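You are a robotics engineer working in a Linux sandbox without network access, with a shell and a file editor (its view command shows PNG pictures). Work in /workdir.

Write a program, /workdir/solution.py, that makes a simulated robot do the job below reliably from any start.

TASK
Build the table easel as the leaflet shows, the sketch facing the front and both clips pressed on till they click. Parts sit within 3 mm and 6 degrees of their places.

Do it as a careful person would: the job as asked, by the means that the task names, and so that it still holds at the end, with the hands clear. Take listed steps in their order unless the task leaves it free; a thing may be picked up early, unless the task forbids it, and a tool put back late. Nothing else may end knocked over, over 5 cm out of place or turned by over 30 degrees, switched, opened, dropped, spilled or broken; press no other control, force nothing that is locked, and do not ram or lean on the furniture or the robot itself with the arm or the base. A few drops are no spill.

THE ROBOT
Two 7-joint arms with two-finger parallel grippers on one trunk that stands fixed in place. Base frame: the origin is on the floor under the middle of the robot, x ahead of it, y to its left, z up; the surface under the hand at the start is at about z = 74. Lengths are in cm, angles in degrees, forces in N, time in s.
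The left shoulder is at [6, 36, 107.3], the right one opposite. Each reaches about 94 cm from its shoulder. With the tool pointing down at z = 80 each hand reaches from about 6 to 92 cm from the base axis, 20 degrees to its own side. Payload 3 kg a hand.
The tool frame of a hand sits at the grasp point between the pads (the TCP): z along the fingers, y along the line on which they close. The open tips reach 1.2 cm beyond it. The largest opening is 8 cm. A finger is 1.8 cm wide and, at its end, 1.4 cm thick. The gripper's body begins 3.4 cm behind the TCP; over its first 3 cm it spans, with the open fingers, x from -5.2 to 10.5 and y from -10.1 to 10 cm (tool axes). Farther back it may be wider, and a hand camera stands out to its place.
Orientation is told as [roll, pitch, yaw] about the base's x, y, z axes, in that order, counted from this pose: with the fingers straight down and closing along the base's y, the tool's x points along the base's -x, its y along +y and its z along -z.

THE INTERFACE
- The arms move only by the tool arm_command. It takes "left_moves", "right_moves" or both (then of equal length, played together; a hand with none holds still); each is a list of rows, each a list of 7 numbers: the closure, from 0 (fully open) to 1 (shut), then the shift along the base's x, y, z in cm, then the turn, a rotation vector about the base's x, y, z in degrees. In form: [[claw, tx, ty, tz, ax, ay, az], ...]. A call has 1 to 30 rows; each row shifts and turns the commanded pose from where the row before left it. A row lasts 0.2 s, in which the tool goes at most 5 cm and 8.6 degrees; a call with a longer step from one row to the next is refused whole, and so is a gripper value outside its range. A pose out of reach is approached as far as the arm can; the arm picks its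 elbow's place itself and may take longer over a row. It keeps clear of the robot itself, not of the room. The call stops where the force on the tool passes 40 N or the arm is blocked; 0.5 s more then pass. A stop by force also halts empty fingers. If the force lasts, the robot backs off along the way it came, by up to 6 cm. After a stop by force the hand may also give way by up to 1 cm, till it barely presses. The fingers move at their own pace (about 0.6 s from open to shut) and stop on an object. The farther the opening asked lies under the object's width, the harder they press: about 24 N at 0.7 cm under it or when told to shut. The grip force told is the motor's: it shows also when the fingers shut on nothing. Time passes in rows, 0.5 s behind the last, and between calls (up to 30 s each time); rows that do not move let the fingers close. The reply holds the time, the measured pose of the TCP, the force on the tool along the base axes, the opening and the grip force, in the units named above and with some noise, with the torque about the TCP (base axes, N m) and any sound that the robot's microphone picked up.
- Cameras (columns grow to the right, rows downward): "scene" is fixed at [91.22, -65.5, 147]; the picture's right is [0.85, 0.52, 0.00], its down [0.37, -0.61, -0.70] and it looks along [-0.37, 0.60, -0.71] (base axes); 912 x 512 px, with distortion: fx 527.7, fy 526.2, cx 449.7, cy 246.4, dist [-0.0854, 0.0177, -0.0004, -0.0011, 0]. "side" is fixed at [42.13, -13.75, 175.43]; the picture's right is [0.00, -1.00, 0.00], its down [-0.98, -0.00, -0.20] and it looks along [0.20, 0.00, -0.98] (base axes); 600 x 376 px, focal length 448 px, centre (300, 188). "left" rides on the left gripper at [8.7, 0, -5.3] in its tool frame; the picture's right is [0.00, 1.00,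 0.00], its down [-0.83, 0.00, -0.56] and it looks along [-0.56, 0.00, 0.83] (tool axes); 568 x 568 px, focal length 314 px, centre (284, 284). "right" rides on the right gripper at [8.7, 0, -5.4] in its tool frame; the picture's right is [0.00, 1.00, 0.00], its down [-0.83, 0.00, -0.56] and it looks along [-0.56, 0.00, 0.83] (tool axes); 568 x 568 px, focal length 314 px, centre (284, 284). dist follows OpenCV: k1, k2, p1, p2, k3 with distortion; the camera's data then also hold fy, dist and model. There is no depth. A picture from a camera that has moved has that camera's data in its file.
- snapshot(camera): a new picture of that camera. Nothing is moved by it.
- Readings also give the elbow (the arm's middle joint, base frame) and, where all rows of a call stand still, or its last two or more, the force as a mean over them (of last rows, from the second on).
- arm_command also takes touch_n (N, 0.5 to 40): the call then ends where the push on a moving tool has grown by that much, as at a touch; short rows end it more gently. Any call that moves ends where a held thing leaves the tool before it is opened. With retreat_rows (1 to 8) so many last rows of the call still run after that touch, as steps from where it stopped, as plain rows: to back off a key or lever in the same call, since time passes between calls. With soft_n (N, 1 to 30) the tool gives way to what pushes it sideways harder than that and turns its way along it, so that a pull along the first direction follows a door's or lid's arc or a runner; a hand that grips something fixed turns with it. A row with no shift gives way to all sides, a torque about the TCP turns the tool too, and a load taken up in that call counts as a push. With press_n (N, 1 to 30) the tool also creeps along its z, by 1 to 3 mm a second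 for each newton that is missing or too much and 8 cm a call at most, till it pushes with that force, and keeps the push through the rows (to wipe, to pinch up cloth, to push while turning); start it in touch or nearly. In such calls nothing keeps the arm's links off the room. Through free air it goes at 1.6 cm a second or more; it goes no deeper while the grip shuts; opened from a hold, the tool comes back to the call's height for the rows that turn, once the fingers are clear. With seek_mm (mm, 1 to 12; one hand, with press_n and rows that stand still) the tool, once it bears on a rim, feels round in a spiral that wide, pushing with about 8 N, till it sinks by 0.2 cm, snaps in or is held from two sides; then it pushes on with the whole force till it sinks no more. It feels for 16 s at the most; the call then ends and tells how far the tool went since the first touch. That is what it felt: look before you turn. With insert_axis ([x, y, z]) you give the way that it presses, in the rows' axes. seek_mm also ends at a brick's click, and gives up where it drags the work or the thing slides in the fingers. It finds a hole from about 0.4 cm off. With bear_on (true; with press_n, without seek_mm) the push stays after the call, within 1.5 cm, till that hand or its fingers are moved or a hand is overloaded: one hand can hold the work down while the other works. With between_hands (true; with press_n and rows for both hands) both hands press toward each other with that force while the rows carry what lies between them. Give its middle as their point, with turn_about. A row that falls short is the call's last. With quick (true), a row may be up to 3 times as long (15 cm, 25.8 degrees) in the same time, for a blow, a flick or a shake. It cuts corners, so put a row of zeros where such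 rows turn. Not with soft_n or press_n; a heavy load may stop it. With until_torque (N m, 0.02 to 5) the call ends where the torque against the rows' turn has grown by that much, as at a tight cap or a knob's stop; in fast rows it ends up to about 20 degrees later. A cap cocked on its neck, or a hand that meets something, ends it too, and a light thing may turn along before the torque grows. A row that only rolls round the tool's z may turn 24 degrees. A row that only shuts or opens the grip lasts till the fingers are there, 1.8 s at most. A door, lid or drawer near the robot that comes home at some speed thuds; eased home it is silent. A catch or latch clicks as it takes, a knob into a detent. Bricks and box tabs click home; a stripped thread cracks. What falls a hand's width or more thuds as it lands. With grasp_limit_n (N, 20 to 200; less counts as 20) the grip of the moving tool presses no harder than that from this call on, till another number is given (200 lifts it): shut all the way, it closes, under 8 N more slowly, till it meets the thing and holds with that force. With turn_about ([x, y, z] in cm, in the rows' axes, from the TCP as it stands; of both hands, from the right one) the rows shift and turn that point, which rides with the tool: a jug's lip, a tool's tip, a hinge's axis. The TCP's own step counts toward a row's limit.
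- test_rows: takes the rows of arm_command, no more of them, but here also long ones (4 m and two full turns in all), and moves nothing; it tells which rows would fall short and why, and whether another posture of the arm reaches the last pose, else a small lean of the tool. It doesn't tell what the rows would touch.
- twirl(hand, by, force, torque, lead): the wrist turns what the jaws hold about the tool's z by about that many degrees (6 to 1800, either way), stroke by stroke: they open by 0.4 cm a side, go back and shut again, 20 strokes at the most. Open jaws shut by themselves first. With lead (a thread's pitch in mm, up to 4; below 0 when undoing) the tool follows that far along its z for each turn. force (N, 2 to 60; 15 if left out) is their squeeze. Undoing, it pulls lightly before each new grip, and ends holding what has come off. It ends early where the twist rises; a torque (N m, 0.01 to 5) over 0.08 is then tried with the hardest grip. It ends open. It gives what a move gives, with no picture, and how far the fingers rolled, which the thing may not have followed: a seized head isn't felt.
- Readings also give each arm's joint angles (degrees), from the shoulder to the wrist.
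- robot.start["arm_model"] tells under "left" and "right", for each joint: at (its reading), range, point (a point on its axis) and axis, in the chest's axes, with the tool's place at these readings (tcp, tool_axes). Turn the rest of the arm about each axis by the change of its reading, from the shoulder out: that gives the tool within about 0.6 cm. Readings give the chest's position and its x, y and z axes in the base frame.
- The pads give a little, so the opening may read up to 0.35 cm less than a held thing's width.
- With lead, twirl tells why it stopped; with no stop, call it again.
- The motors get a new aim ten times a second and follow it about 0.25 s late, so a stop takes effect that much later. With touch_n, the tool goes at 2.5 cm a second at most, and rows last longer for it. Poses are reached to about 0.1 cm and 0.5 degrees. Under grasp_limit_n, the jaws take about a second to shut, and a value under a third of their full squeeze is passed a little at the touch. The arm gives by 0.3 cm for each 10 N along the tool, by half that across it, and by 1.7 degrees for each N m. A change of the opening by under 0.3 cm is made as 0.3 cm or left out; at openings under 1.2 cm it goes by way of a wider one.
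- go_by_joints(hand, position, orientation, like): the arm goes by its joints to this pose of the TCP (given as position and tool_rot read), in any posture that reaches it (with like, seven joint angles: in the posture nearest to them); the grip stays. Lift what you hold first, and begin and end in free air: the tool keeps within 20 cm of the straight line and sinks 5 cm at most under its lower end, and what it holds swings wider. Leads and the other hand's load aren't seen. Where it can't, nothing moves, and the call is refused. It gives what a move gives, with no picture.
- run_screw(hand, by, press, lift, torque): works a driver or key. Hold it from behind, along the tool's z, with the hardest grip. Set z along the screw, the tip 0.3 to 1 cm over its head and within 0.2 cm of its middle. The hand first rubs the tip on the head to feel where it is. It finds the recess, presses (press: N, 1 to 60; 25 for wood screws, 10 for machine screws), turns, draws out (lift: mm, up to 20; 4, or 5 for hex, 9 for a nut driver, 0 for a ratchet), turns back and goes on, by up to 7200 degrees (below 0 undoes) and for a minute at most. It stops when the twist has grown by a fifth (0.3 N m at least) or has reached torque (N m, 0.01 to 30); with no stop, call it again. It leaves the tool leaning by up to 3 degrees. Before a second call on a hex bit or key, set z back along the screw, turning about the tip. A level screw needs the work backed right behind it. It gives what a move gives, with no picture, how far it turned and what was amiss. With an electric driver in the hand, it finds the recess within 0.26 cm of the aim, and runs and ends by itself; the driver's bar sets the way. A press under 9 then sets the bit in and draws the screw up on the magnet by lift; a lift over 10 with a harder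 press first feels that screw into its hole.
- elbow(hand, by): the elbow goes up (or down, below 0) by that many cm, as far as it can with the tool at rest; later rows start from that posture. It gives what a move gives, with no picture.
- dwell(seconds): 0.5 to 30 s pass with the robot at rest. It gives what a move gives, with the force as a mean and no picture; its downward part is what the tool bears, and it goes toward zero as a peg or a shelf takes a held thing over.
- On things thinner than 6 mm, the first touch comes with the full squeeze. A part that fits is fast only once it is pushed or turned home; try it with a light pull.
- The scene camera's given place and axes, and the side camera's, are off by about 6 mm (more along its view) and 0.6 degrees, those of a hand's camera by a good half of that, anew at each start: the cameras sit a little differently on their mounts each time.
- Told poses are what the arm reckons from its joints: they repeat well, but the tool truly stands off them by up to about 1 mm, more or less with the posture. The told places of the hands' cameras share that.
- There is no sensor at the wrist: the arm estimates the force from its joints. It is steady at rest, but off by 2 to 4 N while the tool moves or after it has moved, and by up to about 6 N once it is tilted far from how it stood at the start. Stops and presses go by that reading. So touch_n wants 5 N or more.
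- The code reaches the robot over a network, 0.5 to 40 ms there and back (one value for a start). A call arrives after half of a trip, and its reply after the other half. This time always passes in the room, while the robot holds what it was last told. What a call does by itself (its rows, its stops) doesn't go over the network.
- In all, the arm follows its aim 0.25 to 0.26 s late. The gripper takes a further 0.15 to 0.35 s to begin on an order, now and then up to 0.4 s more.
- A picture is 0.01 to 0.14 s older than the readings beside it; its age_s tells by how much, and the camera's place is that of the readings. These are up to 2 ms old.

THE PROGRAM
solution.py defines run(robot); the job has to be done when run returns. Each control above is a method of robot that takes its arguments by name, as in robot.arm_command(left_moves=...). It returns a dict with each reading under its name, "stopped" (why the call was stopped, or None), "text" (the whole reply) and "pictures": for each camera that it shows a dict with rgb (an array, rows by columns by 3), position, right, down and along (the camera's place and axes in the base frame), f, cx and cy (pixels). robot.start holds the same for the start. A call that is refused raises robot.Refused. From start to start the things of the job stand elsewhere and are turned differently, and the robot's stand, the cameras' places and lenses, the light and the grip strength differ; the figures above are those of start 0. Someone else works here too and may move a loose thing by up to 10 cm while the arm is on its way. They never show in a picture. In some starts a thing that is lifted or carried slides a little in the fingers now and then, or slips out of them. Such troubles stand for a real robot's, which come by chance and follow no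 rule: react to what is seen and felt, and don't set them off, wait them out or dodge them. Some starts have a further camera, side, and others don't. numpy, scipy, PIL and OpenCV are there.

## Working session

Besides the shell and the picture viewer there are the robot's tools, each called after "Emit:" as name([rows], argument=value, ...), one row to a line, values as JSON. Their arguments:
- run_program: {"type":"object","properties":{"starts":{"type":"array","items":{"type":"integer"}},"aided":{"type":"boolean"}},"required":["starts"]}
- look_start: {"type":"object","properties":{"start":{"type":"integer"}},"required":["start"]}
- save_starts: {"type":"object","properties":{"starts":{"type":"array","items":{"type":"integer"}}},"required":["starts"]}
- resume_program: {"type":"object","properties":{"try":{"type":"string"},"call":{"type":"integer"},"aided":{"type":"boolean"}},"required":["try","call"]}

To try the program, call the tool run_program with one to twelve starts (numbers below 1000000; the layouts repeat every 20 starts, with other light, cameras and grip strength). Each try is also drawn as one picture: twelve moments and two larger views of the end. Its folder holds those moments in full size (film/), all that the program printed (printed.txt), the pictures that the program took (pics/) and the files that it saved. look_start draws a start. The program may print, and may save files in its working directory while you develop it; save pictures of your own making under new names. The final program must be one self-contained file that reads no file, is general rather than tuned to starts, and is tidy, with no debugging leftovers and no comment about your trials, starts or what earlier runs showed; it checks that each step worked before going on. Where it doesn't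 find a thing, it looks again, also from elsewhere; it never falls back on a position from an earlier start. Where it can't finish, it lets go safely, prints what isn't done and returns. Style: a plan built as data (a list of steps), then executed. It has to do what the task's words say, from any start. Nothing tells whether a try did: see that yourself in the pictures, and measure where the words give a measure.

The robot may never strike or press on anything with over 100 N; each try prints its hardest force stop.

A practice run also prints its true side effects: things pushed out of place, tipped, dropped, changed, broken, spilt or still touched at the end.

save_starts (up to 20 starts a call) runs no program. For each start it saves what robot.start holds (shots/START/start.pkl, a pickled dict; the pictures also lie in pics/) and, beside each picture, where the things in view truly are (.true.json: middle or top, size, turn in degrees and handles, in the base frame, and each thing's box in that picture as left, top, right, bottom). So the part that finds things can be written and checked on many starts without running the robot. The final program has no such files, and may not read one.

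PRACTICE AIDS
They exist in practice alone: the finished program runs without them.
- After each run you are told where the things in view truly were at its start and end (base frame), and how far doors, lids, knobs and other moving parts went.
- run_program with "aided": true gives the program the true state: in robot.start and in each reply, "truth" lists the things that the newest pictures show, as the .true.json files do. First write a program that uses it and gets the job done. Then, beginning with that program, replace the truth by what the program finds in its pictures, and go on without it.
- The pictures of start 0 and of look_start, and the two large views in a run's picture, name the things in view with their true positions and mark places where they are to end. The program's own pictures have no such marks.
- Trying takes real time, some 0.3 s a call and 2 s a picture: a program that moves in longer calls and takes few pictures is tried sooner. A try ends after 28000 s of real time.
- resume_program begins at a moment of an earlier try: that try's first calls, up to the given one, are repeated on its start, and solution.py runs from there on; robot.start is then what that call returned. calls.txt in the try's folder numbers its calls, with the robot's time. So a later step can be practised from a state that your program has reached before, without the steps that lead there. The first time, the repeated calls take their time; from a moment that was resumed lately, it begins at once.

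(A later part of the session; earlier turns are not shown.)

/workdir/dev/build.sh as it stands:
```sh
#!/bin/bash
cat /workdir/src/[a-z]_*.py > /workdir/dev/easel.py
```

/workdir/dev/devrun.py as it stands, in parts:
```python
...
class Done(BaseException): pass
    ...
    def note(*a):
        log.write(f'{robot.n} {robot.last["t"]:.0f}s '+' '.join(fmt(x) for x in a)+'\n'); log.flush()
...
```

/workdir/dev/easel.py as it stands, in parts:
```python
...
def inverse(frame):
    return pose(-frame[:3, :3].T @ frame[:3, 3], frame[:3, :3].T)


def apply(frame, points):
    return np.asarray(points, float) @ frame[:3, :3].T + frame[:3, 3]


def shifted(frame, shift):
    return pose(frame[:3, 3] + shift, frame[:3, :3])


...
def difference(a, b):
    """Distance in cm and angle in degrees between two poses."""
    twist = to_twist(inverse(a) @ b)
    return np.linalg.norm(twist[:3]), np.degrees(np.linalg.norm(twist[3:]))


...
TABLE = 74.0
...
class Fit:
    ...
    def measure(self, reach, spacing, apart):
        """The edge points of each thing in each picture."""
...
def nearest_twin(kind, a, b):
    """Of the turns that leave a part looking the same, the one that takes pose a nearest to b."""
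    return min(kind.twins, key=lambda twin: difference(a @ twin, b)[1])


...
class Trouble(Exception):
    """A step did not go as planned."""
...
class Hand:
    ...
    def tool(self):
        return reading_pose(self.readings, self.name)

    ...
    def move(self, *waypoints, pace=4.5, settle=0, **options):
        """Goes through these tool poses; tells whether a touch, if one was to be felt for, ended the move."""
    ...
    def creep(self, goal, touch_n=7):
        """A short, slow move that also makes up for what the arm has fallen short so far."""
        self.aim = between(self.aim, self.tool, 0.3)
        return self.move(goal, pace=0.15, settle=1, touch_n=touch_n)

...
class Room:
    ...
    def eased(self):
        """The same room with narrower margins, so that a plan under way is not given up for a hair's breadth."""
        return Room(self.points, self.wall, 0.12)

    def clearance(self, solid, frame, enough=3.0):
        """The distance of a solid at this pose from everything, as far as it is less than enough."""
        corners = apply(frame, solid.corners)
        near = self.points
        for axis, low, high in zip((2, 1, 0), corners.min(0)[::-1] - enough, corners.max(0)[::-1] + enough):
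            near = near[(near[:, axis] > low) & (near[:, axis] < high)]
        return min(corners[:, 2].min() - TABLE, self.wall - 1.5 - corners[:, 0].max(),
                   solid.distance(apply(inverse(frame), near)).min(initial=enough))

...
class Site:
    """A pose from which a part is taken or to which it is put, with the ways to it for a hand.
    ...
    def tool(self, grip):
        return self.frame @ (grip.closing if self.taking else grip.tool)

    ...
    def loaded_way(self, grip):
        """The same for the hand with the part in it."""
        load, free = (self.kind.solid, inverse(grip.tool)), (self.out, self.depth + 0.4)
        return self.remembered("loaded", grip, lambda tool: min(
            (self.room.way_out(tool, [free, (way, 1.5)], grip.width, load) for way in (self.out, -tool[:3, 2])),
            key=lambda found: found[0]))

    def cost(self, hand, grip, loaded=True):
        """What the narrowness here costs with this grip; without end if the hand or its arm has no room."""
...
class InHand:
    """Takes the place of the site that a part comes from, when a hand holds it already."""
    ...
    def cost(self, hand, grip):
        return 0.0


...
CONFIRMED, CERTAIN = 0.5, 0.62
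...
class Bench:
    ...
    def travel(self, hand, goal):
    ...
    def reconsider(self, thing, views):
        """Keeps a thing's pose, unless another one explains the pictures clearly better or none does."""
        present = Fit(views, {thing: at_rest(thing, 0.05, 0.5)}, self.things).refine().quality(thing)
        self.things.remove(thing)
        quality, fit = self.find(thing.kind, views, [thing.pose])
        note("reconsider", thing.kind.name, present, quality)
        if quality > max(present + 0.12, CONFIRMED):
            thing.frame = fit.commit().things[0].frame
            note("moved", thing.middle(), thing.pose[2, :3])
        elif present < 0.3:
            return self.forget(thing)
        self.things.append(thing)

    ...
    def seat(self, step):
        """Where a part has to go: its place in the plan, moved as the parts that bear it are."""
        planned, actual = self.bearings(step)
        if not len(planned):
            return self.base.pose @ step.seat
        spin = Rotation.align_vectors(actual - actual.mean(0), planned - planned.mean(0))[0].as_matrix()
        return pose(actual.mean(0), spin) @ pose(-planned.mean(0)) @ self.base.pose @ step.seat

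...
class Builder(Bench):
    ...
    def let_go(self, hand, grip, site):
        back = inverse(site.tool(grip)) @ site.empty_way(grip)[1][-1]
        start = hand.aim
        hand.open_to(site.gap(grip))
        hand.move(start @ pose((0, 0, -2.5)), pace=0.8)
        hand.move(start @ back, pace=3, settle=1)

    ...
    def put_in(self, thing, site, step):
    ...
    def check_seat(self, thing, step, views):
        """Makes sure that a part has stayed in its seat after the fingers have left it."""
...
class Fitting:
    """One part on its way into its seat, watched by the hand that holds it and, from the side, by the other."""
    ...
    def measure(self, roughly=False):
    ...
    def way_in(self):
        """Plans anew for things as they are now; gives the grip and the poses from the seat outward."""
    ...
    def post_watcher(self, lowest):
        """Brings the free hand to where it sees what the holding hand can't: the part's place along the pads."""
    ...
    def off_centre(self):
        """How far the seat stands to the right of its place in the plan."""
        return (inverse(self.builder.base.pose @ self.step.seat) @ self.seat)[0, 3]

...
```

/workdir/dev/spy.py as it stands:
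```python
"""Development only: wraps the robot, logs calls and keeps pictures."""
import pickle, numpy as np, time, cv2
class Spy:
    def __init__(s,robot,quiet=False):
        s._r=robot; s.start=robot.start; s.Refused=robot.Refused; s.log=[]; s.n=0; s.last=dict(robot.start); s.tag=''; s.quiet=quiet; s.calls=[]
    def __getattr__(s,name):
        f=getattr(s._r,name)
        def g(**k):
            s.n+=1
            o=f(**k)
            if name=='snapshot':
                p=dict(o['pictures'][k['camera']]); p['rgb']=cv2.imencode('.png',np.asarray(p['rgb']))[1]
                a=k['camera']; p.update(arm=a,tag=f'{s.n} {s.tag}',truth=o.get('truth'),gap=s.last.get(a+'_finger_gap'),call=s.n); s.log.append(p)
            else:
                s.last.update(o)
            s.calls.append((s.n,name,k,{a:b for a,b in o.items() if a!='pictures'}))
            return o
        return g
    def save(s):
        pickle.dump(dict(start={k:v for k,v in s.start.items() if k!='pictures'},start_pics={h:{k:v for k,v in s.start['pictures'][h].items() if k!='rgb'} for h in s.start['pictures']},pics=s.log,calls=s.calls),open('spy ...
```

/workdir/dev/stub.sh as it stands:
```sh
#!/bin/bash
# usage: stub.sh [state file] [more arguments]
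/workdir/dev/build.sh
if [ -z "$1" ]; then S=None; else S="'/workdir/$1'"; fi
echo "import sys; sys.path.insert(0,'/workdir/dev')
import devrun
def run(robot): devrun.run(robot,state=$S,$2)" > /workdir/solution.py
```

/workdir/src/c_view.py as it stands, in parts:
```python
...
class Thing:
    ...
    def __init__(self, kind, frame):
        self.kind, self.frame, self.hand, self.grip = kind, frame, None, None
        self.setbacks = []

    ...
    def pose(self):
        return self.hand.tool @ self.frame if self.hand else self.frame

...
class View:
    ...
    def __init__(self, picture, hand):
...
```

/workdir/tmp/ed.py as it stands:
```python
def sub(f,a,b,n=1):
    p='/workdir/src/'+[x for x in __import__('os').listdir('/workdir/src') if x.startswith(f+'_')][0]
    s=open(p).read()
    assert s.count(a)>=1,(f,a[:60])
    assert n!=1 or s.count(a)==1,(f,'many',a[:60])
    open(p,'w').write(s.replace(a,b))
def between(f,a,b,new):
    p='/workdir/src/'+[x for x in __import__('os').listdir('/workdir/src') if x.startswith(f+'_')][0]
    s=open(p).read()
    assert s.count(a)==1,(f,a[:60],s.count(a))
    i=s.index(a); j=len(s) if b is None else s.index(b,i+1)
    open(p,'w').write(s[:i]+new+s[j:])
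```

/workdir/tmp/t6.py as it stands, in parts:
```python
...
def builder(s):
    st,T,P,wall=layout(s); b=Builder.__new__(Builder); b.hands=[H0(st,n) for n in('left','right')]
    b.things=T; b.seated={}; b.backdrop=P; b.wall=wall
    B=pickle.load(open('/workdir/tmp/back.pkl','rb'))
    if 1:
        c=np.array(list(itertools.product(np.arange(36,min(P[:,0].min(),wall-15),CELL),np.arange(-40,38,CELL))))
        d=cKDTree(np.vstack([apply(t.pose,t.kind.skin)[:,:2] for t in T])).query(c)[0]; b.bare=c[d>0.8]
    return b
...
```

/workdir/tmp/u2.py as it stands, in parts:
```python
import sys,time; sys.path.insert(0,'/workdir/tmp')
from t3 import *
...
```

```bash
cd /workdir; cat src/j_work.py src/k_plan.py
```

```text
# ---------------------------------------------------------------------------- handling the parts

# Offsets along the easel's x and y that are tried in turn when a part bears on a rim, in steps of its play there.
NUDGES = np.array([(0, 0), (0, 0), (0.8, 0.8), (-0.8, -0.8), (0.8, -0.8), (-0.8, 0.8), (0, 0), (1.6, 0), (0, 1.6),
                   (-1.6, 0), (0, -1.6), (1.6, 1.6), (-1.6, -1.6), (1.6, -1.6), (-1.6, 1.6), (2.7, 2.7), (-2.7, -2.7)])
# How much higher one notch of a bar is held while the other one enters.
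TILT = 0.7


class Builder(Bench):
    """Carries out the steps of the plan."""

    def __init__(self, robot):
        super().__init__(robot)
        self.in_work = None

    def next_step(self):
        """Of two like parts, the one for the farther seat comes first, so that none is carried over the other."""
        peers = [step for step in self.undone() if step.number == self.undone()[0].number]
        parts = self.loose_parts(peers[0].kind)
        if not (parts and self.all_of(BASE)):
            return peers[0]
        return max(peers, key=lambda step: np.linalg.norm(self.seat(step)[:3, 3] - parts[0].middle()))

    def loose_parts(self, kind):
        return [thing for thing in self.all_of(kind) if thing not in self.seated.values()]

    def advance(self, step):
        """Makes the next move of a step: brings its part to the seat, to the other hand or to the table."""
        self.in_work = None
        thing, source, move = self.choose(step)
        self.in_work = thing
        note("way", step.name, move.action, move.hand.name, move.grip.tool[:3, 3], move.grip.width, lean(move.site.tool(move.grip)),
             move.site.frame[:3, 3], move.onward and move.onward.tool[:3, 3])
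        try:
            self.carry_out(move, thing, source, step)
        except Trouble:
            thing.setbacks.append(move._replace(site=None))
            raise

    def carry_out(self, move, thing, source, step):
        self.park(move.hand.partner)
        if move.action == "drag":
            return self.drag(move.hand, thing, move.grip, source, move.site)
        if thing.hand is None:
            self.take(move.hand, thing, move.grip, source)
        if move.action == "hand over":
            self.hand_over(thing, move)
        elif move.action == "set down":
            self.set_down(thing, move)
        else:
            self.put_in(thing, move.site, step)

    def choose(self, step):
        """The part to use for a step, where it comes from, and its next move."""
        held = [thing for thing in self.things if thing.hand]
        if held and held[0].kind is not step.kind:
            return held[0], None, self.move_aside(held[0])
        parts = held or self.loose_parts(step.kind)
        if not parts:
            raise Trouble(f"the {step.kind.name} is not to be seen")
        seat, out, cases = self.seat(step), self.base.pose[:3, :3] @ step.out, []
        for thing in parts:
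            room = self.room(thing)
            source = InHand(thing, room) if held else Site(thing.kind, thing.pose, room, taking=True, setbacks=thing.setbacks)
            seats = [Site(step.kind, seat @ twin, room, out, step.rims[0].height + 0.5) for twin in step.kind.twins]
            cases.append((thing, source, self.plans(thing, source, seats)))
        for results in zip(*(plans for _, _, plans in cases)):
            found = [(cost + np.linalg.norm(thing.middle() - seat[:3, 3]) / 12, thing, source, move)
                     for (thing, source, _), moves in zip(cases, results) for cost, move in moves]
            if found:
                return min(found, key=lambda entry: entry[0])[1:]
        raise Trouble(f"no grip leads from where the {step.kind.name} is to its seat")

    def plans(self, thing, source, seats):
        """The first moves of ever more roundabout ways from a source to a seat."""
        hands, steady = self.hands, thing.kind not in (SIDE, BOARD)
        if not thing.hand or failures(thing.setbacks, thing.hand, thing.grip) < 2:
            yield direct(hands, source, seats)
        if steady:
            yield by_way_of(hands, source, seats, self.spots(thing))
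        yield from_hand_to_hand(hands, source, seats)
        yield from_hand_to_hand(hands, source, seats, and_back=True)
        if not steady:
            yield by_way_of(hands, source, seats, self.spots(thing))
        if thing.hand:
            yield direct(hands, source, seats)
        else:
            yield dragged(hands, source, self.bare)
            by_wedge = Site(thing.kind, thing.pose, source.room, taking=True, firm=False)
            yield from_hand_to_hand(hands, by_wedge, seats) or from_hand_to_hand(hands, by_wedge, seats, and_back=True)

    def move_aside(self, thing):
        """The move that brings a part in a hand to a free spot on the table."""
        found = direct(self.hands, InHand(thing, self.room(thing)), self.spots(thing), "set down")
        if not found:
            raise Trouble(f"there is no place to set the {thing.kind.name} down")
        return found[0][1]

    def finish(self):
        """Sets down what is still held and takes the hands clear."""
        for thing in [thing for thing in self.things if thing.hand]:
            hand = thing.hand
            with contextlib.suppress(Trouble):
                self.set_down(thing, self.move_aside(thing))
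            if thing.hand:
                with contextlib.suppress(Trouble):
                    hand.move(shifted(hand.tool, (TABLE - hand.tool[2, 3]) * Z), pace=0.5, touch_n=6)
                hand.open_to(thing.grip.width + 1.5)
                self.forget(thing)
                hand.move(hand.tool @ pose(-8 * Z), pace=1, touch_n=15)
        for hand in self.hands:
            with contextlib.suppress(Trouble):
                self.travel(hand, pose((44, 27 * hand.outward, 114), TOOL_DOWN))

    def recover(self):
        """Gets the hands free after a trouble and finds out how things stand."""
        place = None if self.in_work is None else self.in_work.middle()
        for hand in self.hands:
            hand.stay(2)
            if self.held(hand) and not self.holds(hand):
                self.forget(self.held(hand))
                hand.move(shifted(hand.tool, 4 * Z), pace=1, touch_n=15)
        if self.in_work and self.in_work.hand and self.in_work in self.things:
            self.review()
        else:
            self.review(place, self.in_work)

    # ---- taking and letting go

    def holds(self, hand):
        return abs(hand.gap - self.held(hand).grip.width) < min(0.45, 0.7 * self.held(hand).grip.width)

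    def check_hold(self, hand):
        if not self.holds(hand):
            raise Trouble("the part has slipped out")

    def come_up(self, hand, thing, grip, site, freedom=at_rest):
        """Brings a hand before a part and measures the part from there; gives that pose and the one at the part."""
        approach = inverse(site.tool(grip)) @ site.empty_way(grip)[1][-1]
        hand.closure = 1 - site.gap(grip) / WIDEST
        self.travel(hand, site.tool(grip) @ approach)
        there = self.relocate(thing, hand.look(), freedom, wary=len(thing.setbacks) < 2)
        if not there or apart(thing.kind, thing.pose, site.frame) > 0.6:
            raise Trouble("the part is not where it was")
        goal = thing.pose @ grip.closing
        hand.move(goal @ approach, goal @ pose((0, 0, -3.5)), pace=3)
        return goal @ approach, goal

    def grasp(self, hand, thing, grip, site, freedom=at_rest):
        before, goal = self.come_up(hand, thing, grip, site, freedom)
        if not hand.move(goal, pace=0.5, touch_n=8, settle=1) and self.relocate(thing, hand.look(), freedom):
            hand.move(thing.pose @ grip.closing, settle=1)
            if grip.rock > 1:
                hand.open_to(grip.width + 0.1)
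            hand.open_to(0)
            note("gripped", hand.gap, hand.readings[hand.name + "_grip_force"], hand.force)
            if abs(hand.gap - grip.width) < (0.3 if grip.rock < 1 else 0.45):
                thing.frame, thing.hand, thing.grip = inverse(grip.tool), hand, grip
                return
            hand.open_to(site.gap(grip))
        hand.move(before, pace=1.5)
        raise Trouble("the fingers did not get round the part")

    def drag(self, hand, thing, press, source, site):
        """Slides a part over the table under the fingertips."""
        before, goal = self.come_up(hand, thing, press, source)
        hand.move(goal, pace=1)
        if hand.move(goal @ pose(1.0 * Z), pace=0.15, touch_n=5):
            end = site.tool(press)
            hand.move(shifted(end, Z * (hand.tool - end)[2, 3]), pace=0.3, press_n=7)
            thing.frame = site.frame
        hand.aim = hand.tool
        hand.move(hand.tool @ inverse(goal) @ before, pace=1.5, settle=1)
        if not self.relocate(thing, hand.look()):
            raise Trouble("the part did not follow the fingers")

    def take(self, hand, thing, grip, site):
        self.grasp(hand, thing, grip, site)
        shift = hand.tool[:3, 3] - site.tool(grip)[:3, 3]
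        lifts = [pose(tool[:3, 3] + shift, hand.tool[:3, :3]) for tool in site.loaded_way(grip)[1]]
        hand.move(lifts[0], pace=0.6)
        hand.move(*lifts[1:], pace=3)

    def measure_hold(self, thing, views):
        self.check_hold(thing.hand)
        down = -thing.hand.tool[2, :3] * (1, 0, 1)
        starts = [np.r_[slide * down, 0, np.radians(tip), 0] for slide, tip in (
            (0, 0), (1.1, 0), (2.2, 0), (3.3, 0), (0, 12), (0, -12), (0, 24), (0, -24))]
        return self.refit(thing, views, in_fingers(thing, 0.05, 0.5), *(in_fingers(thing, 0.5, 5, at) for at in starts))

    def let_go(self, hand, grip, site):
        back = inverse(site.tool(grip)) @ site.empty_way(grip)[1][-1]
        start = hand.aim
        hand.open_to(site.gap(grip))
        hand.move(start @ pose((0, 0, -2.5)), pace=0.8)
        hand.move(start @ back, pace=3, settle=1)

    def set_down(self, thing, move):
        hand, grip, site = move.hand, move.grip, move.site
        self.travel(hand, site.loaded_way(grip)[1][-1])
        self.measure_hold(thing, [hand.look()])
        goal = site.frame @ inverse(thing.frame)
        hand.move(shifted(goal, 1.2 * Z), pace=2)
        hand.move(shifted(goal, -0.2 * Z), pace=0.15, touch_n=6, settle=1)
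        thing.hand, thing.frame = None, site.frame
        self.let_go(hand, grip, site)
        if not self.relocate(thing, hand.look()):
            raise Trouble("the part did not stay where it was set down")

    def hand_over(self, thing, move):
        giver, taker, grip, site = move.hand, move.hand.partner, move.grip, move.site
        self.travel(giver, site.tool(grip))
        self.measure_hold(thing, [giver.look()])
        thing.pass_to(None)
        try:
            meeting = Site(thing.kind, thing.pose, self.with_arm(site.room.eased(), giver), taking=True)
            if meeting.cost(taker, move.onward, loaded=False) == np.inf:
                raise Trouble("the hands have no room to meet")
            self.grasp(taker, thing, move.onward, meeting, loose)
        except Trouble:
            thing.pass_to(giver)
            raise
        self.let_go(giver, grip, site)
        self.park(giver)

    # ---- putting in

    def put_in(self, thing, site, step):
        hand = thing.hand
        fitting = Fitting(self, thing, step, site)
        grip, site = fitting.line_up()
        try:
            fitting.feed()
        except Trouble:
            if not (step.press and hand.clicked):
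                if self.holds(hand):
                    fitting.draw_out()
                raise
        if step.press:
            self.pressed_on.add(step.name)
            with contextlib.suppress(Trouble):
                fitting.centre()
        thing.pass_to(None)
        self.let_go(hand, grip, site)
        self.check_seat(thing, step, [watcher.look() for watcher in fitting.watchers])

    def check_seat(self, thing, step, views):
        """Makes sure that a part has stayed in its seat after the fingers have left it."""
        self.measure_easel(views)
        seat = self.seat(step)
        support = self.refit(thing, views, in_seat(thing, seat), loose(thing, 0.4, 3))
        note("released", support, to_twist(inverse(seat) @ thing.pose @ nearest_twin(step.kind, thing.pose, seat)) * (1, 1, 1, 57.3, 57.3, 57.3))
        if support < 0.55 or not self.sits(thing, step):
            raise Trouble("the part is not in its seat")
        self.seated[step.name] = thing


class Fitting:
    """One part on its way into its seat, watched by the hand that holds it and, from the side, by the other."""

    def __init__(self, builder, thing, step, site):
        self.builder, self.thing, self.hand, self.step, self.site = builder, thing, thing.hand, step, site
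        self.twin = nearest_twin(step.kind, builder.seat(step), site.frame)
        self.watchers = [self.hand]
        self.seat = self.spread = None

    def measure(self, roughly=False):
        builder, views = self.builder, [watcher.look() for watcher in self.watchers]
        if not builder.measure_easel(views, roughly=roughly):
            raise Trouble("the easel is not where it was")
        builder.measure_hold(self.thing, views)
        builder.measure_easel(views, self.thing)
        self.seat = builder.seat(self.step)
        planned, actual = builder.bearings(self.step)
        along = apply(inverse(builder.base.pose @ self.step.seat), planned)[:, 0]
        self.spread = np.polyfit(along, apply(inverse(self.seat), actual)[:, 0] - along, 1)[0]
        note("at", self.heights(), self.miss(), 12 * self.spread)

    def miss(self):
        part = self.thing.pose @ inverse(self.twin)
        return np.array([apply(inverse(self.seat) @ part, (x, 0, 0))[:2] - (x * (1 + self.spread), 0) for x in self.step.notches])

    def heights(self, tool=None):
        """How far the part's notches, or its foot, stand above their places."""
        part = (self.hand.tool if tool is None else tool) @ self.thing.frame @ inverse(self.twin)
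        feet = np.outer(self.step.notches, X)
        return (apply(part, feet) - apply(self.seat, feet)) @ self.site.out

    def tool_for(self, heights, notch=0.0, nudge=(0, 0)):
        """The tool's pose with the notches at these heights, and the one at x = `notch` just over its bearer."""
        tilt = turn(Y, np.degrees((heights[0] - heights[-1]) / 12))
        aside = self.seat[:3, :2] @ np.add(nudge, (notch * self.spread, 0))
        part = shifted(self.seat @ self.step.entry @ pose(axes=tilt), np.mean(heights) * self.site.out + aside)
        return part @ self.twin @ inverse(self.thing.frame)

    def way_in(self):
        """Plans anew for things as they are now; gives the grip and the poses from the seat outward."""
        room = self.builder.room(self.thing).eased()
        self.site = Site(self.step.kind, self.seat @ self.twin, room, self.site.out, self.site.depth)
        for grip in InHand(self.thing, room).grips:
            if self.site.cost(self.hand, grip) < np.inf:
                return grip, self.site.loaded_way(grip)[1]
        raise Trouble("there is no room for the hand at the seat")

    def line_up(self):
        """Brings the part to just over its seat; gives the grip as it is now and the site."""
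        self.seat = self.builder.seat(self.step)
        self.builder.travel(self.hand, shifted(self.way_in()[1][-1], 3 * Z))
        self.measure(roughly=True)
        self.post_watcher(self.site.tool(self.way_in()[0]))
        self.measure(roughly=True)
        grip, way = self.way_in()
        self.hand.move(way[-1], pace=1.5)
        if self.hand.move(*reversed(way), pace=0.5, touch_n=10, settle=1):
            self.hand.move(way[-1], pace=0.5, touch_n=20)
            raise Trouble("something is in the way")
        return grip, self.site

    def post_watcher(self, lowest):
        """Brings the free hand to where it sees what the holding hand can't: the part's place along the pads."""
        builder, hand, watcher = self.builder, self.hand, self.hand.partner
        posture = hand.chain.solve([lowest], [hand.posture])[0][0]
        room = builder.with_arm(builder.room(), hand).plus(arm_points(hand.chain, posture, lowest, hand.gap))
        hiders = [(thing.kind.solid, thing.pose) for thing in builder.things if thing is not self.thing]
        hiders += [(GRIPPER, lowest), (fingers(round(hand.gap, 1)), lowest)]
        points = apply(shifted(self.seat, self.step.rims[-1].height * self.site.out), self.step.kind.outline[::5])
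        watcher.closure = 0.0
        for tool in lookouts(watcher, room, hiders, points, lowest[:3, 0]):
            with contextlib.suppress(Trouble):
                builder.travel(watcher, tool)
                watcher.stay()
                self.watchers.append(watcher)
                note("watcher", apply(inverse(self.seat), (tool @ watcher.mount)[:3, 3]), lean(tool))
                return

    def feed(self):
        """Takes the part past the rims of its seat one by one, and then home."""
        step, tries = self.step, Counter()
        self.hand.clicked = False
        while not (step.press and self.hand.clicked):
            self.measure()
            ahead = [rim for rim in step.rims for height in self.heights() if height > rim.height - 0.15]
            if tries[0] and self.heights().max() < 0.15 and not step.press:
                break
            if tries[len(ahead)] == (len(NUDGES) if ahead else 4):
                raise Trouble("the part does not go in")
            if ahead:
                self.pass_rim(ahead[0], NUDGES[tries[len(ahead)]] * ahead[0].play + (0, ahead[0].aside))
            else:
                self.push_home()
            tries[len(ahead)] += 1

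    def pass_rim(self, rim, nudge):
        """Lowers the part a little way past a rim. A bar is tilted, so as to enter one notch at a time."""
        hand, notches = self.hand, np.array(self.step.notches)
        outside = self.heights() > rim.height - 0.15
        first = np.where(outside, self.heights(self.seat @ self.twin @ self.thing.grip.tool), np.inf).argmin()
        floor = max([other.height + 0.3 for other in self.step.rims if other.height < rim.height], default=0)
        roof = min([other.height - 0.3 for other in self.step.rims if other.height > rim.height], default=np.inf)

        def tool_at(over):
            height = rim.height + over
            heights = np.where(outside, min(height + TILT, roof), np.clip(height - TILT, floor, rim.height - 0.3))
            heights[first] = height
            return self.tool_for(heights, notches[first], nudge)

        note("rim", rim.height, first, nudge)
        if self.heights()[first] < rim.height + 0.4:
            hand.move(tool_at(0.6), pace=0.3, touch_n=15)
        for over in (0.5, 0.2, -0.35):
            touched = hand.creep(tool_at(over))
            if touched:
                break
        note("down", over, touched, self.heights(), self.miss(), hand.force)

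    def push_home(self):
        """Takes the part right down. A rail or the ledge brings the sides upright on the way."""
        hand, level = self.hand, np.ones(len(self.step.notches))
        sway = -self.off_centre() * (len(level) > 1), 0
        if not hand.creep(self.tool_for(0.25 * level, nudge=sway)):
            hand.creep(self.tool_for(-0.25 * level, nudge=sway), touch_n=9)
        note("home", 0, self.heights(), self.miss(), hand.force, sway)
        for force in self.step.press:
            if not hand.clicked:
                hand.stay(12, press_n=force, insert_axis=[float(v) for v in -self.site.out])
                note("pressed", force, hand.clicked, self.heights(), self.miss(), hand.force)
        if self.step.press and not hand.clicked:
            hand.move(self.tool_for((self.step.rims[-1].height + 0.6) * level), pace=0.3, touch_n=15)

    def off_centre(self):
        """How far the seat stands to the right of its place in the plan."""
        return (inverse(self.builder.base.pose @ self.step.seat) @ self.seat)[0, 3]

    def centre(self):
        """Pressing can push the board aside: slides it back to the middle by the clip that is now fast on it."""
        self.hand.stay(2)
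        self.hand.aim = self.hand.tool
        for _ in range(3):
            self.measure()
            note("centre", self.off_centre())
            if abs(self.off_centre()) < 0.08:
                return
            self.hand.creep(shifted(self.hand.tool, -self.off_centre() * self.seat[:3, 0]))

    def draw_out(self):
        """Takes the part out of its seat again, held level so that it lifts nothing with it."""
        level = np.ones(len(self.step.notches))
        for height in (self.heights().max(), self.step.rims[0].height + 1.5):
            self.hand.move(self.tool_for(height * level), pace=0.2, touch_n=15)


# ---------------------------------------------------------------------------- the plan

# number: that of the leaflet's step; seat: the part's pose in the base's frame; notches: where along its length
# it bears; out: the way in which it comes out of its seat; entry: how it is held off its seat while it goes in;
# press: the forces that are tried in turn till it clicks.
Step = namedtuple("Step", "number name kind seat rims notches out entry press", defaults=[(0,), Z, np.eye(4), ()])
# A height over the seat at which the part can catch, its play there along x and y, and how far back it is held.
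Rim = namedtuple("Rim", "height play aside", defaults=[0.0])

LEAN = turn(X, -18.6)
BOARD_SEAT = pose((-2.5, -2.66, 5.4), LEAN) @ pose((0, -0.3, 0))
SOCKET_RIMS = [Rim(1.2, (0.06, 0.06))]
# A rail first catches the loose sides' prongs in its notches, and only then drops into theirs.
RAIL_RIMS = [Rim(2.8, (0.06, 0), aside=0.25), Rim(1.4, (0.02, 0.05))]
CLIP_RIMS = [Rim(1.4, (0.03, 0.07)), Rim(0.5, (0.13, 0))]
PLAN = [
    Step(2, "left side", SIDE, pose((-8.5, 0, 0.8)), SOCKET_RIMS),
    Step(2, "right side", SIDE, pose((3.5, 0, 0.8)), SOCKET_RIMS),
    Step(3, "low rail", RAIL, pose((-2.5, 4.8, 2.6)), RAIL_RIMS, (-6, 6)),
    Step(4, "top rail", RAIL, pose((-2.5, 2.2, 13.0)), RAIL_RIMS, (-6, 6)),
    Step(5, "ledge", LEDGE, pose((-2.5, -3.95, 3.8)), [Rim(0.6, (0.08, 0.08))], (-6, 6)),
    Step(6, "board", BOARD, BOARD_SEAT, [Rim(0.7, (0, 0.1))], entry=pose((0, -0.04, 0), turn(X, 0.7))),
    Step(7, "left clip", CLIP, BOARD_SEAT @ pose((-5.5, 0, 13.6)), CLIP_RIMS, out=LEAN @ Z, press=(18, 30)),
    Step(7, "right clip", CLIP, BOARD_SEAT @ pose((5.5, 0, 13.6)), CLIP_RIMS, out=LEAN @ Z, press=(18, 30)),
    Step(8, "cup", CUP, pose((9.2, 3.0, 0.8)), SOCKET_RIMS),
]
MOST_MOVES = 14


def note(*a):
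    pass


def run(robot):
    builder, moves = Builder(robot), Counter()

    def attempt(work, *arguments):
        try:
            work(*arguments)
        except Trouble as trouble:
            print(f"Looking again, because {trouble}.")
            note("TROUBLE", trouble)
            with contextlib.suppress(Trouble):
                builder.recover()

    attempt(builder.survey)
    while builder.undone() and moves[builder.undone()[0].name] < MOST_MOVES:
        moves[builder.undone()[0].name] += 1
        attempt(builder.advance, builder.next_step())
        if not builder.undone():
            attempt(builder.review)
    builder.finish()
    left = ", ".join(step.name for step in builder.undone())
    print(f"Not done: {left}." if left else "The easel is built.")
```

```bash
cd /workdir; cat tmp/brief.sh; for d in runs/036_start3[2-9] runs/036_start4[0-2]; do echo == $d; grep -E "centre|seated board|released|way " $d/log.txt | awk '/way board/{p=1} p' | grep -v "way" | cut -c1-110 | tr '\n' '|' | sed 's/  */ /g' | cut -c1-900; echo; done
```

```text
#!/bin/bash
# usage: brief.sh NNN
for d in /workdir/runs/$1_start*; do echo "--- $(basename $d)"; python3 - $d/log.txt <<'P'
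import sys,re
out=[];cur=None
for l in open(sys.argv[1]):
    w=l.split()
    if len(w)<3 or not w[0].isdigit():
        if re.match(r'\S*(Error|Trouble|Refused)',l): out.append('EXC '+l.strip()[:150])
        continue
    if w[2]=='====': out.append('| '+w[0]+':'+''.join(x[0] for x in w[3:-1])+w[-1][:5])
    elif w[2]=='down': out.append('x' if w[4]=='True' else 'v')
    elif w[2]=='home': out.append('h'+l.split('[')[1].split(']')[0].replace(' ',','))
    elif w[2]=='pressed': out.append('p'+w[3]+w[4][0])
    elif w[2]=='refit': out.append('r')
    elif w[2]=='TROUBLE': out.append('!'+w[0]+'<'+' '.join(w[3:]).replace('stopped in row','row').replace('; the commanded pose is now the measured one','')[:60]+'>')
    elif w[2]=='heard': out.append('~'+' '.join(w[3:])[:30])
    elif w[2]=='PRINT' and w[3]!='Looking': out.append('** '+' '.join(w[3:]))
    elif w[2]=='real': out.append('END '+w[1]+' real '+w[3])
print(' '.join(out))
P
done
== runs/036_start32
297 381s released 0.94 [0.05 0 -0.06 0.1 -0.01 -0.18]|337 427s centre 0.09|340 429s centre 0.01|345 434s released 0.8 [-0.02 0.01 0.02 -0.46 0.8 -0.17]|385 482s centre 0.11|388 484s centre 0.05|393 489s released 0.91 [0 0.01 0.02 0 0.69 -0.19]|453 605s released 0.89 [-0.02 0.06 -0.03 0.25 0.16 0.05]|474 641s seated board [-0.08 -0.31 -0.1 -1.16 0.12 0.03]|

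== runs/036_start33
297 399s released 0.94 [0.04 0.03 -0.04 0.37 -0.08 0.46]|339 459s centre 0.15|342 461s centre 0.11|345 463s centre 0.07|350 468s released 0.98 [0.02 -0.01 0.02 -0.32 0.18 -0.35]|391 521s centre 0.07|396 527s released 0.92 [0.02 -0.05 -0.01 -1.08 0.01 0.31]|434 584s released 0.85 [-0.04 0 -0.01 0.14 -0.12 0.04]|454 618s seated board [0.1 -0.23 -0.04 -1.03 0.01 0.29]|

== runs/036_start34
306 393s released 0.88 [-0.04 -0.14 -0.08 -0.42 0.33 -0.19]|352 448s centre 0.2|355 450s centre 0.15|358 452s centre 0.1|364 458s released 0.98 [-0.01 0.02 0.02 -0.11 -0.35 0.26]|405 513s centre 0.11|408 515s centre 0.08|411 517s centre 0.02|416 523s released 0.93 [0.01 0.01 0.01 -0.3 -0.28 0.25]|454 580s released 0.92 [-0.03 0.04 -0.02 0.01 0.22 0.1]|475 619s seated board [0.16 -0.27 -0.07 -1.08 -0.02 0.14]|

== runs/036_start35
293 399s released 0.94 [0.03 0.03 -0.05 0.16 -0.01 -0.15]|340 457s centre 0.11|343 459s centre 0.11|346 460s centre 0.07|351 466s released 0.96 [0.01 0.29 0.02 0.3 -0.91 0.18]|393 527s centre 0.15|396 529s centre 0.1|399 531s centre 0.1|405 537s released 0.94 [0.01 0.01 0.05 -0.4 -0.35 0.45]|455 611s released 0.91 [0 0 -0.06 -0.03 0.01 0.01]|476 649s seated board [0.16 -0.29 -0.09 -1 -0.19 0.01]|498 706s seated board [0.18 -0.32 -0.09 -1.18 -0.15 0]|520 749s seated board [0.15 -0.28 -0.09 -1.04 -0.09 0.03]|542 793s seated board [0.13 -0.29 -0.09 -1.06 -0.04 0.08]|564 836s seated board [0.17 -0.31 -0.08 -1.11 -0.13 0.02]|586 877s seated board [0.17 -0.32 -0.09 -1.18 -0.14 0.02]|608 918s seated board [0.16 -0.32 -0.09 -1.21 -0.07 0.03]|630 962s seated board [0.14 -0.28 -0.09 -1.07 -0.06 0.05]|652 1006s seated board [0.17 -0.3 -0.09 -1.13 -0.13 0.02]|674 1049s seated board [0.16 -0.3 -0.09 

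== runs/036_start36
281 380s released 0.93 [0.11 0.15 -0.06 0.51 -0.07 -0.36]|322 437s centre 0.16|325 439s centre 0.06|330 444s released 0.97 [0.02 0.03 0 -0.02 -0.71 -0.19]|377 504s centre 0.35|380 506s centre 0.25|383 508s centre 0.15|389 514s released 0.99 [0.01 0 0.01 0.17 -0.72 -0.06]|427 570s released 0.85 [0.01 0.02 -0.01 -0.02 0.14 0.04]|447 608s seated board [0 -0.28 -0.06 -1.16 0.09 0.02]|

== runs/036_start37
292 373s released 0.86 [0.01 -0.14 -0.09 -0.45 0.03 -0.34]|332 421s centre 0.04|337 426s released 0.99 [-0.02 -0.04 -0.01 -0.95 0.97 0.03]|377 475s centre 0.1|380 477s centre 0.07|385 482s released 0.95 [-0.03 0.01 -0.01 -0.87 0.94 0.49]|423 538s released 0.97 [0 0.05 -0.06 0.06 0.03 0.18]|443 574s seated board [-0.08 -0.29 -0.07 -1.35 0.05 0.07]|

== runs/036_start38
296 365s released 0.98 [0.02 0 -0.06 0 -0.14 -0.11]|336 414s centre -0.16|339 415s centre -0.09|342 417s centre -0.05|347 422s released 0.98 [-0.02 -0.03 0 -0.75 0.36 0.38]|387 469s centre -0.26|390 471s centre -0.19|393 472s centre -0.09|399 479s released 0.96 [0.01 0.04 0 0.41 -0.04 -0.02]|437 535s released 0.95 [0 -0.03 -0.06 -0.14 0.14 0.09]|457 568s seated board [-0.15 -0.27 -0.07 -1.19 0.06 0.02]|

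== runs/036_start39
290 379s released 0.56 [-0.01 -0.18 0.03 -0.85 0.41 -0.22]|320 418s centre -0.05|324 423s released 0.93 [-0.06 0 -0.04 -0.28 1.21 -0.51]|362 467s centre -0.1|365 469s centre -0.12|368 471s centre -0.06|373 476s released 0.97 [0 0.03 0 -0.2 0.5 0.01]|400 518s seated board [-0.21 -0.28 -0.04 -1.04 0.13 -0.04]|417 545s seated board [-0.2 -0.27 -0.05 -0.97 -0.01 -0.2]|466 619s released 0.91 [0.03 0.03 -0.05 0.18 0.16 0.12]|487 653s seated board [-0.22 -0.29 -0.09 -1.16 0.02 0]|

== runs/036_start40
348 456s released 0.97 [-0.03 -0.02 -0.06 -0.12 0.2 -0.45]|388 504s centre 0.04|393 509s released 0.92 [-0.03 0 0.02 -0.02 0.99 -0.04]|433 557s centre 0.09|436 559s centre 0.02|441 564s released 0.93 [-0.01 0.02 0.02 0.01 1.08 0.67]|478 618s seated board [-0.1 -0.29 -0.07 -1.32 0.02 0.06]|516 677s released 0.91 [0 0.03 -0.03 0.01 0.02 -0.14]|537 713s seated board [-0.07 -0.29 -0.08 -1.24 0.04 -0.03]|

== runs/036_start41
305 415s released 0.95 [-0.01 -0.07 -0.06 -0.34 -0.02 -0.06]|351 468s centre -0.02|356 473s released 0.95 [-0.03 0.01 0.02 -0.22 0.77 -0.14]|396 522s centre 0.01|401 527s released 0.95 [-0.01 0.05 0.02 -0.01 0.72 -0.27]|439 578s released 0.85 [0.03 0.07 -0.02 0.09 -0.02 0.08]|459 613s seated board [-0.11 -0.29 -0.09 -1.25 0.07 0.06]|

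== runs/036_start42
318 401s released 0.97 [-0.01 -0.03 -0.05 0.08 -0.08 -0.28]|359 453s centre -0.09|362 455s centre -0.06|367 460s released 0.93 [-0.02 -0.01 0.02 0.82 -0.26 1.33]|408 512s centre 0.04|413 518s released 0.96 [0.01 0.03 0 0.43 1.17 0.73]|451 568s released 0.98 [0.04 0.07 -0.07 0.08 0.21 0.14]|471 605s seated board [-0.02 -0.28 -0.07 -1.34 0.1 0.19]|
```

```bash
cd /workdir; cat dev/devrun.py; cat tmp/calls.py | head -30; ls runs | tail -30; nproc
```

```text
import sys,time,traceback,pickle,glob; sys.path.insert(0,'/workdir/dev')
import easel, numpy as np
from spy import Spy
def fmt(a):
    if isinstance(a,np.ndarray): return '['+' '.join(fmt(x) for x in a)+']'
    if isinstance(a,(float,np.floating)):
        s=f'{a:.2f}'.rstrip('0').rstrip('.'); return '0' if s in('-0','') else s
    if isinstance(a,(tuple,list)): return '('+' '.join(fmt(x) for x in a)+')'
    return str(a)
KINDS={k.name:k for k in easel.KIT}
class P(pickle.Pickler):
    def persistent_id(s,o):
        if isinstance(o,easel.Kind): return o.name
        if isinstance(o,Spy): return 'robot'
        if isinstance(o,easel.View): return 'none'
class U(pickle.Unpickler):
    def persistent_load(s,p): return s.robot if p=='robot' else None if p=='none' else KINDS[p]
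def load_state(path,robot=None):
    u=U(open(path,'rb')); u.robot=robot; n,b=u.load()
    b.hands[0].partner,b.hands[1].partner=b.hands[::-1]
    for h in b.hands: h.clicked=False
    b.__dict__.setdefault('pressed_on',set())
    for t in b.things: t.__dict__.setdefault('setbacks',[])
    return n,b
class Done(BaseException): pass
def run(robot,f=None,state=None,until=None,most=999):
    if state and ',' in state:
        def gap(path):
            r=load_state('/workdir/'+path.replace('/workdir/',''))[1].hands[0].readings
            return np.abs(np.subtract(r['left_position'],robot.start['left_position'])).sum()+abs(r['t']-robot.start['t'])
        state='/workdir/'+min(state.split(','),key=gap).replace('/workdir/','')
    robot=Spy(robot); log=open('log.txt','w'); t0=time.time()
    easel.print=lambda *a:(note('PRINT',*a),a[0].startswith('Look') or print(*a))
    def note(*a):
        log.write(f'{robot.n} {robot.last["t"]:.0f}s '+' '.join(fmt(x) for x in a)+'\n'); log.flush()
    easel.note=note
    do=easel.Builder.advance; count=[]
    def logged(self,step,*a):
        self.hands[0].readings.pop('pictures',None)
        count.append(1)
        if step.name==until or len(count)>most: raise Done
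        note('====',step.name); P(open(f'state_{robot.n}.pkl','wb')).dump((robot.n,self)); robot.builder=self
        return do(self,step,*a)
    easel.Builder.advance=logged
    if state:
        robot.n,b=load_state(state,robot)
        robot.last.update(b.hands[0].readings)
        for t in b.things: t.frame=easel.rigid(t.frame)
        def init(self,r): self.__dict__.update(b.__dict__)
        easel.Builder.__init__=init
        survey=easel.Builder.survey; first=[1]
        easel.Builder.survey=lambda self,*a:(first.pop() if first else survey(self,*a))
    try: (f or easel.run)(robot)
    except Done: pass
    except Exception: note(traceback.format_exc()); print(traceback.format_exc()[-300:])
    finally:
        note('real',time.time()-t0); robot.save()
import sys,pickle
d=pickle.load(open(sys.argv[1]+'/spy.pkl','rb'))
a,b=int(sys.argv[2]),int(sys.argv[3])
for n,name,k,o in d['calls']:
    if a<=n<=b and name!='snapshot':
        kk={x:(len(y) if isinstance(y,list) else y) for x,y in k.items()}
        print(n,name,kk)
        if len(sys.argv)>4: print(o['text']); print([x for x in o])
        else:
            h='left' if 'left_moves' in k else 'right'
            print('   ',o['t'],o[h+'_position'],o[h+'_tool_rot'],'F',o[h+'_wrist_force'],'T',o[h+'_torque'],'gap',o[h+'_finger_gap'],o[h+'_grip_force'],o['stopped'])
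029_start19
030_start3
031_start5
032_start6
033_start12
034_start20
034_start21
034_start22
034_start23
034_start24
034_start25
034_start26
034_start27
034_start28
034_start29
034_start30
034_start31
035_start26
036_start32
036_start33
036_start34
036_start35
036_start36
036_start37
036_start38
036_start39
036_start40
036_start41
036_start42
036_start43
2
```

```bash
cd /workdir; cat dev/spy.py; ls shots | head -3; python3 -c "
import json,glob
f=sorted(glob.glob('shots/0/pics/*side.true.json'))[0]
d=json.load(open(f)); print(json.dumps(d)[:1500])"
```

```text
"""Development only: wraps the robot, logs calls and keeps pictures."""
import pickle, numpy as np, time, cv2
class Spy:
    def __init__(s,robot,quiet=False):
        s._r=robot; s.start=robot.start; s.Refused=robot.Refused; s.log=[]; s.n=0; s.last=dict(robot.start); s.tag=''; s.quiet=quiet; s.calls=[]
    def __getattr__(s,name):
        f=getattr(s._r,name)
        def g(**k):
            s.n+=1
            o=f(**k)
            if name=='snapshot':
                p=dict(o['pictures'][k['camera']]); p['rgb']=cv2.imencode('.png',np.asarray(p['rgb']))[1]
                a=k['camera']; p.update(arm=a,tag=f'{s.n} {s.tag}',truth=o.get('truth'),gap=s.last.get(a+'_finger_gap'),call=s.n); s.log.append(p)
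            else:
                s.last.update(o)
            s.calls.append((s.n,name,k,{a:b for a,b in o.items() if a!='pictures'}))
            return o
        return g
    def save(s):
        pickle.dump(dict(start={k:v for k,v in s.start.items() if k!='pictures'},start_pics={h:{k:v for k,v in s.start['pictures'][h].items() if k!='rgb'} for h in s.start['pictures']},pics=s.log,calls=s.calls),open('spy.pkl','wb'))
0
1
10
{"time_s": 0.0, "things": [{"name": "easel base", "centre": [58.1, -7.2, 75.0], "size": [24.0, 15.0, 2.0], "yaw": -90.0, "tilt": 0, "foot_top_z": [74.0, 76.0], "box": [216, 173, 324, 240]}, {"name": "easel side", "centre": [69.9, 24.7, 82.1], "size": [0.9, 12.0, 15.0], "yaw": -85.0, "tilt": 0, "foot_top_z": [74.6, 89.6], "box": [107, 120, 137, 173]}, {"name": "easel side", "centre": [70.6, 16.7, 82.1], "size": [0.9, 12.0, 15.0], "yaw": -85.0, "tilt": 0, "foot_top_z": [74.6, 89.6], "box": [147, 116, 172, 178]}, {"name": "cross rail", "centre": [46.0, 14.6, 75.4], "size": [16.0, 0.9, 2.8], "yaw": -108.0, "tilt": 0, "foot_top_z": [74.0, 76.8], "box": [136, 246, 208, 273]}, {"name": "cross rail", "centre": [65.1, 7.4, 75.4], "size": [16.0, 0.9, 2.8], "yaw": 6.0, "tilt": 0, "foot_top_z": [74.0, 76.8], "box": [203, 141, 213, 211]}, {"name": "pencil ledge", "centre": [46.8, -13.2, 75.1], "size": [19.0, 2.9, 2.3], "yaw": 94.0, "tilt": 0, "foot_top_z": [74.0, 76.3], "box": [254, 247, 340, 266]}, {"name": "drawing board", "centre": [72.6, -37.2, 82.2], "size": [19.0, 0.6, 15.5], "yaw": -98.0, "tilt": 0, "foot_top_z": [74.5, 90.0], "box": [360, 117, 463, 152]}, {"name": "stump cup", "centre": [53.0, -28.1, 77.0], "size": [3.6, 3.6, 6.0], "yaw": 114.0, "tilt": 0, "foot_top_z": [74.0, 80.0], "box": [352, 216, 377, 231]}, {"name": "board clip", "centre": [66.1,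 -32.3, 77.9], "size": [3.0, 1.3, 2.6], "yaw": -98.0, "tilt": 0, "foot_top_z": [76.6, 79.2], "box": [374, 165, 390, 175]}, {"name":
```

```bash
cd /workdir; cp -r src tmp/src_v6; cat > tmp/e1.py <<'E'
import sys; sys.path.insert(0,'/workdir/tmp')
from ed import *
sub('i','''        """Keeps a thing's pose, unless another one explains the pictures clearly better or none does."""''',
'''        """Keeps a thing's pose, unless another one explains the pictures clearly better or none does.

        Little can be seen of a part that is built in, so it takes more to believe that it has left its seat.
        """''')
sub('i','''        if quality > max(present + 0.12, CONFIRMED):''',
'''        if quality > (max(present + 0.25, CERTAIN) if thing in self.seated.values() else max(present + 0.12, CONFIRMED)):''')
sub('g','''        return min(corners[:, 2].min() - TABLE, self.wall''','''        return min(corners[:, 2].min() - TABLE + 0.1, self.wall''')
sub('j','''            self.put_in(thing, move.site, step)''','''            self.put_in(thing, move, step)''')
sub('j','''    def put_in(self, thing, site, step):
        hand = thing.hand
        fitting = Fitting(self, thing, step, site)
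        grip, site = fitting.line_up()
''','''    def put_in(self, thing, move, step):
        hand = thing.hand
        fitting = Fitting(self, thing, step, move)
        fitting.line_up()
''')
sub('j','''        self.let_go(hand, grip, site)
        self.check_seat(''','''        self.let_go(hand, fitting.grip, fitting.site)
        self.check_seat(''')
sub('j','''    def __init__(self, builder, thing, step, site):
        self.builder, self.thing, self.hand, self.step, self.site = builder, thing, thing.hand, step, site
        self.twin = nearest_twin(step.kind, builder.seat(step), site.frame)
''','''    def __init__(self, builder, thing, step, move):
        self.builder, self.thing, self.hand, self.step = builder, thing, thing.hand, step
        self.grip, self.site = move.grip, move.site
        self.twin = nearest_twin(step.kind, builder.seat(step), move.site.frame)
''')
between('j','    def way_in(self):','    def post_watcher','''    def way_in(self):
        """The poses from the seat outward, planned anew. If that fails by a hair, the plan made before will do."""
        room = self.builder.room(self.thing).eased()
        site = Site(self.step.kind, self.seat @ self.twin, room, self.site.out, self.site.depth)
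        grips_now = InHand(self.thing, room).grips
        grip = next((grip for grip in grips_now if site.cost(self.hand, grip) < np.inf), None)
        if grip:
            self.grip, self.site = grip, site
        elif np.greater(difference(site.tool(grips_now[0]), self.site.tool(self.grip)), (0.4, 3)).any():
            raise Trouble("there is no room for the hand at the seat")
        return self.site.loaded_way(self.grip)[1]

    def line_up(self):
        """Brings the part to just over its seat."""
        self.seat = self.builder.seat(self.step)
        self.builder.travel(self.hand, shifted(self.way_in()[-1], 3 * Z))
        self.measure(roughly=True)
        self.way_in()
        self.post_watcher(self.site.tool(self.grip))
        self.measure(roughly=True)
        way = self.way_in()
        self.hand.move(way[-1], pace=1.5)
        if self.hand.move(*reversed(way), pace=0.5, touch_n=10, settle=1):
            self.hand.move(way[-1], pace=0.5, touch_n=20)
            raise Trouble("something is in the way")

''')
sub('j','''        for _ in range(3):
            self.measure()
            note("centre", self.off_centre())
            if abs(self.off_centre()) < 0.08:
                return
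            self.hand.creep(shifted(self.hand.tool, -self.off_centre() * self.seat[:3, 0]))''',
'''        for _ in range(5):
            self.measure()
            note("centre", self.off_centre())
            if abs(self.off_centre()) < 0.05:
                return
            self.hand.creep(shifted(self.hand.tool, -1.4 * self.off_centre() * self.seat[:3, 0]))''')
E
python3 tmp/e1.py
python3 - <<'E'
s=open('/workdir/dev/devrun.py').read()
s=s.replace('''        note('real',time.time()-t0); robot.save()''','''        try: true_end(robot,note)
        except Exception as e: note('no truth',e)
        note('real',time.time()-t0); robot.save()''')
s=s.replace('''def run(robot,f=None''','''NAMES={'easel side':'side','cross rail':'rail','pencil ledge':'ledge','drawing board':'board','board clip':'clip','stump cup':'cup'}
def true_end(robot,note):
    things={}
    for p in robot.log[-8:]:
        t=p['truth']
        if not t: continue
        for x in (t['things'] if isinstance(t,dict) else t): things[x['name'],tuple(np.round(x['centre'],0))]=x
    if not things: return
    base=[x for x in things.values() if x['name']=='easel base'][0]
    B=robot.builder.base.pose
    T=easel.pose(np.array(base['centre'])-[0,0,1],B[:3,:3]); out=[]
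    for step in easel.PLAN:
        want=easel.apply(step.seat,step.kind.solid.middle)
        c=[easel.apply(easel.inverse(T),x['centre'])-want for x in things.values() if NAMES.get(x['name'])==step.kind.name]
        if c: out+=[step.name[:2]+step.kind.name[0],min(c,key=np.linalg.norm)]
    note('TRUE',*out)
def run(robot,f=None''')
open('/workdir/dev/devrun.py','w').write(s)
E
dev/build.sh; cat tmp/u2.py; python3 tmp/u2.py 036_start43:225
```

```text
import sys,time; sys.path.insert(0,'/workdir/tmp')
from t3 import *
def show(run,n,drop=None):
    b,view=state(run,n); t0=time.time()
    if drop: drop(b)
    step=b.next_step()
    try:
        t,src,m=b.choose(step)
        print(run,step.name,t.middle().round(1),m.action,m.hand.name,m.grip.tool[:3,3].round(1),round(lean(m.site.tool(m.grip))),apply(m.site.frame,t.kind.solid.middle).round(1),yaw_of(m.site.frame@inverse(t.pose)),m.onward and (m.onward.tool[:3,3].round(1),round(lean(m.site.tool(m.onward)))),round(time.time()-t0))
    except Trouble as e: print(run,step.name,e,round(time.time()-t0))
if __name__=='__main__':
  if len(sys.argv)>1:
    for a in sys.argv[1:]: show('runs/'+a.split(':')[0],int(a.split(':')[1]))
  else:
    for run,n in [('runs/028_start3',111),('runs/027_start5',210),('runs/028_start6',115),('runs/028_start12',115)]: show(run,n)
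    show('runs/028_start3',111,lambda b:b.forget(b.all_of(RAIL)[0]))
runs/036_start43 top rail [50.5 16.2 74.4] hand over left [-7.8  1.1  1.4] 49 [59.1 -2.  93.1] 46.44 (array([3. , 0. , 1.8]), 41) 11
```

```bash
cd /workdir; dev/stub.sh; cat solution.py
```

```text
import sys; sys.path.insert(0,'/workdir/dev')
import devrun
def run(robot): devrun.run(robot,state=None,)
```

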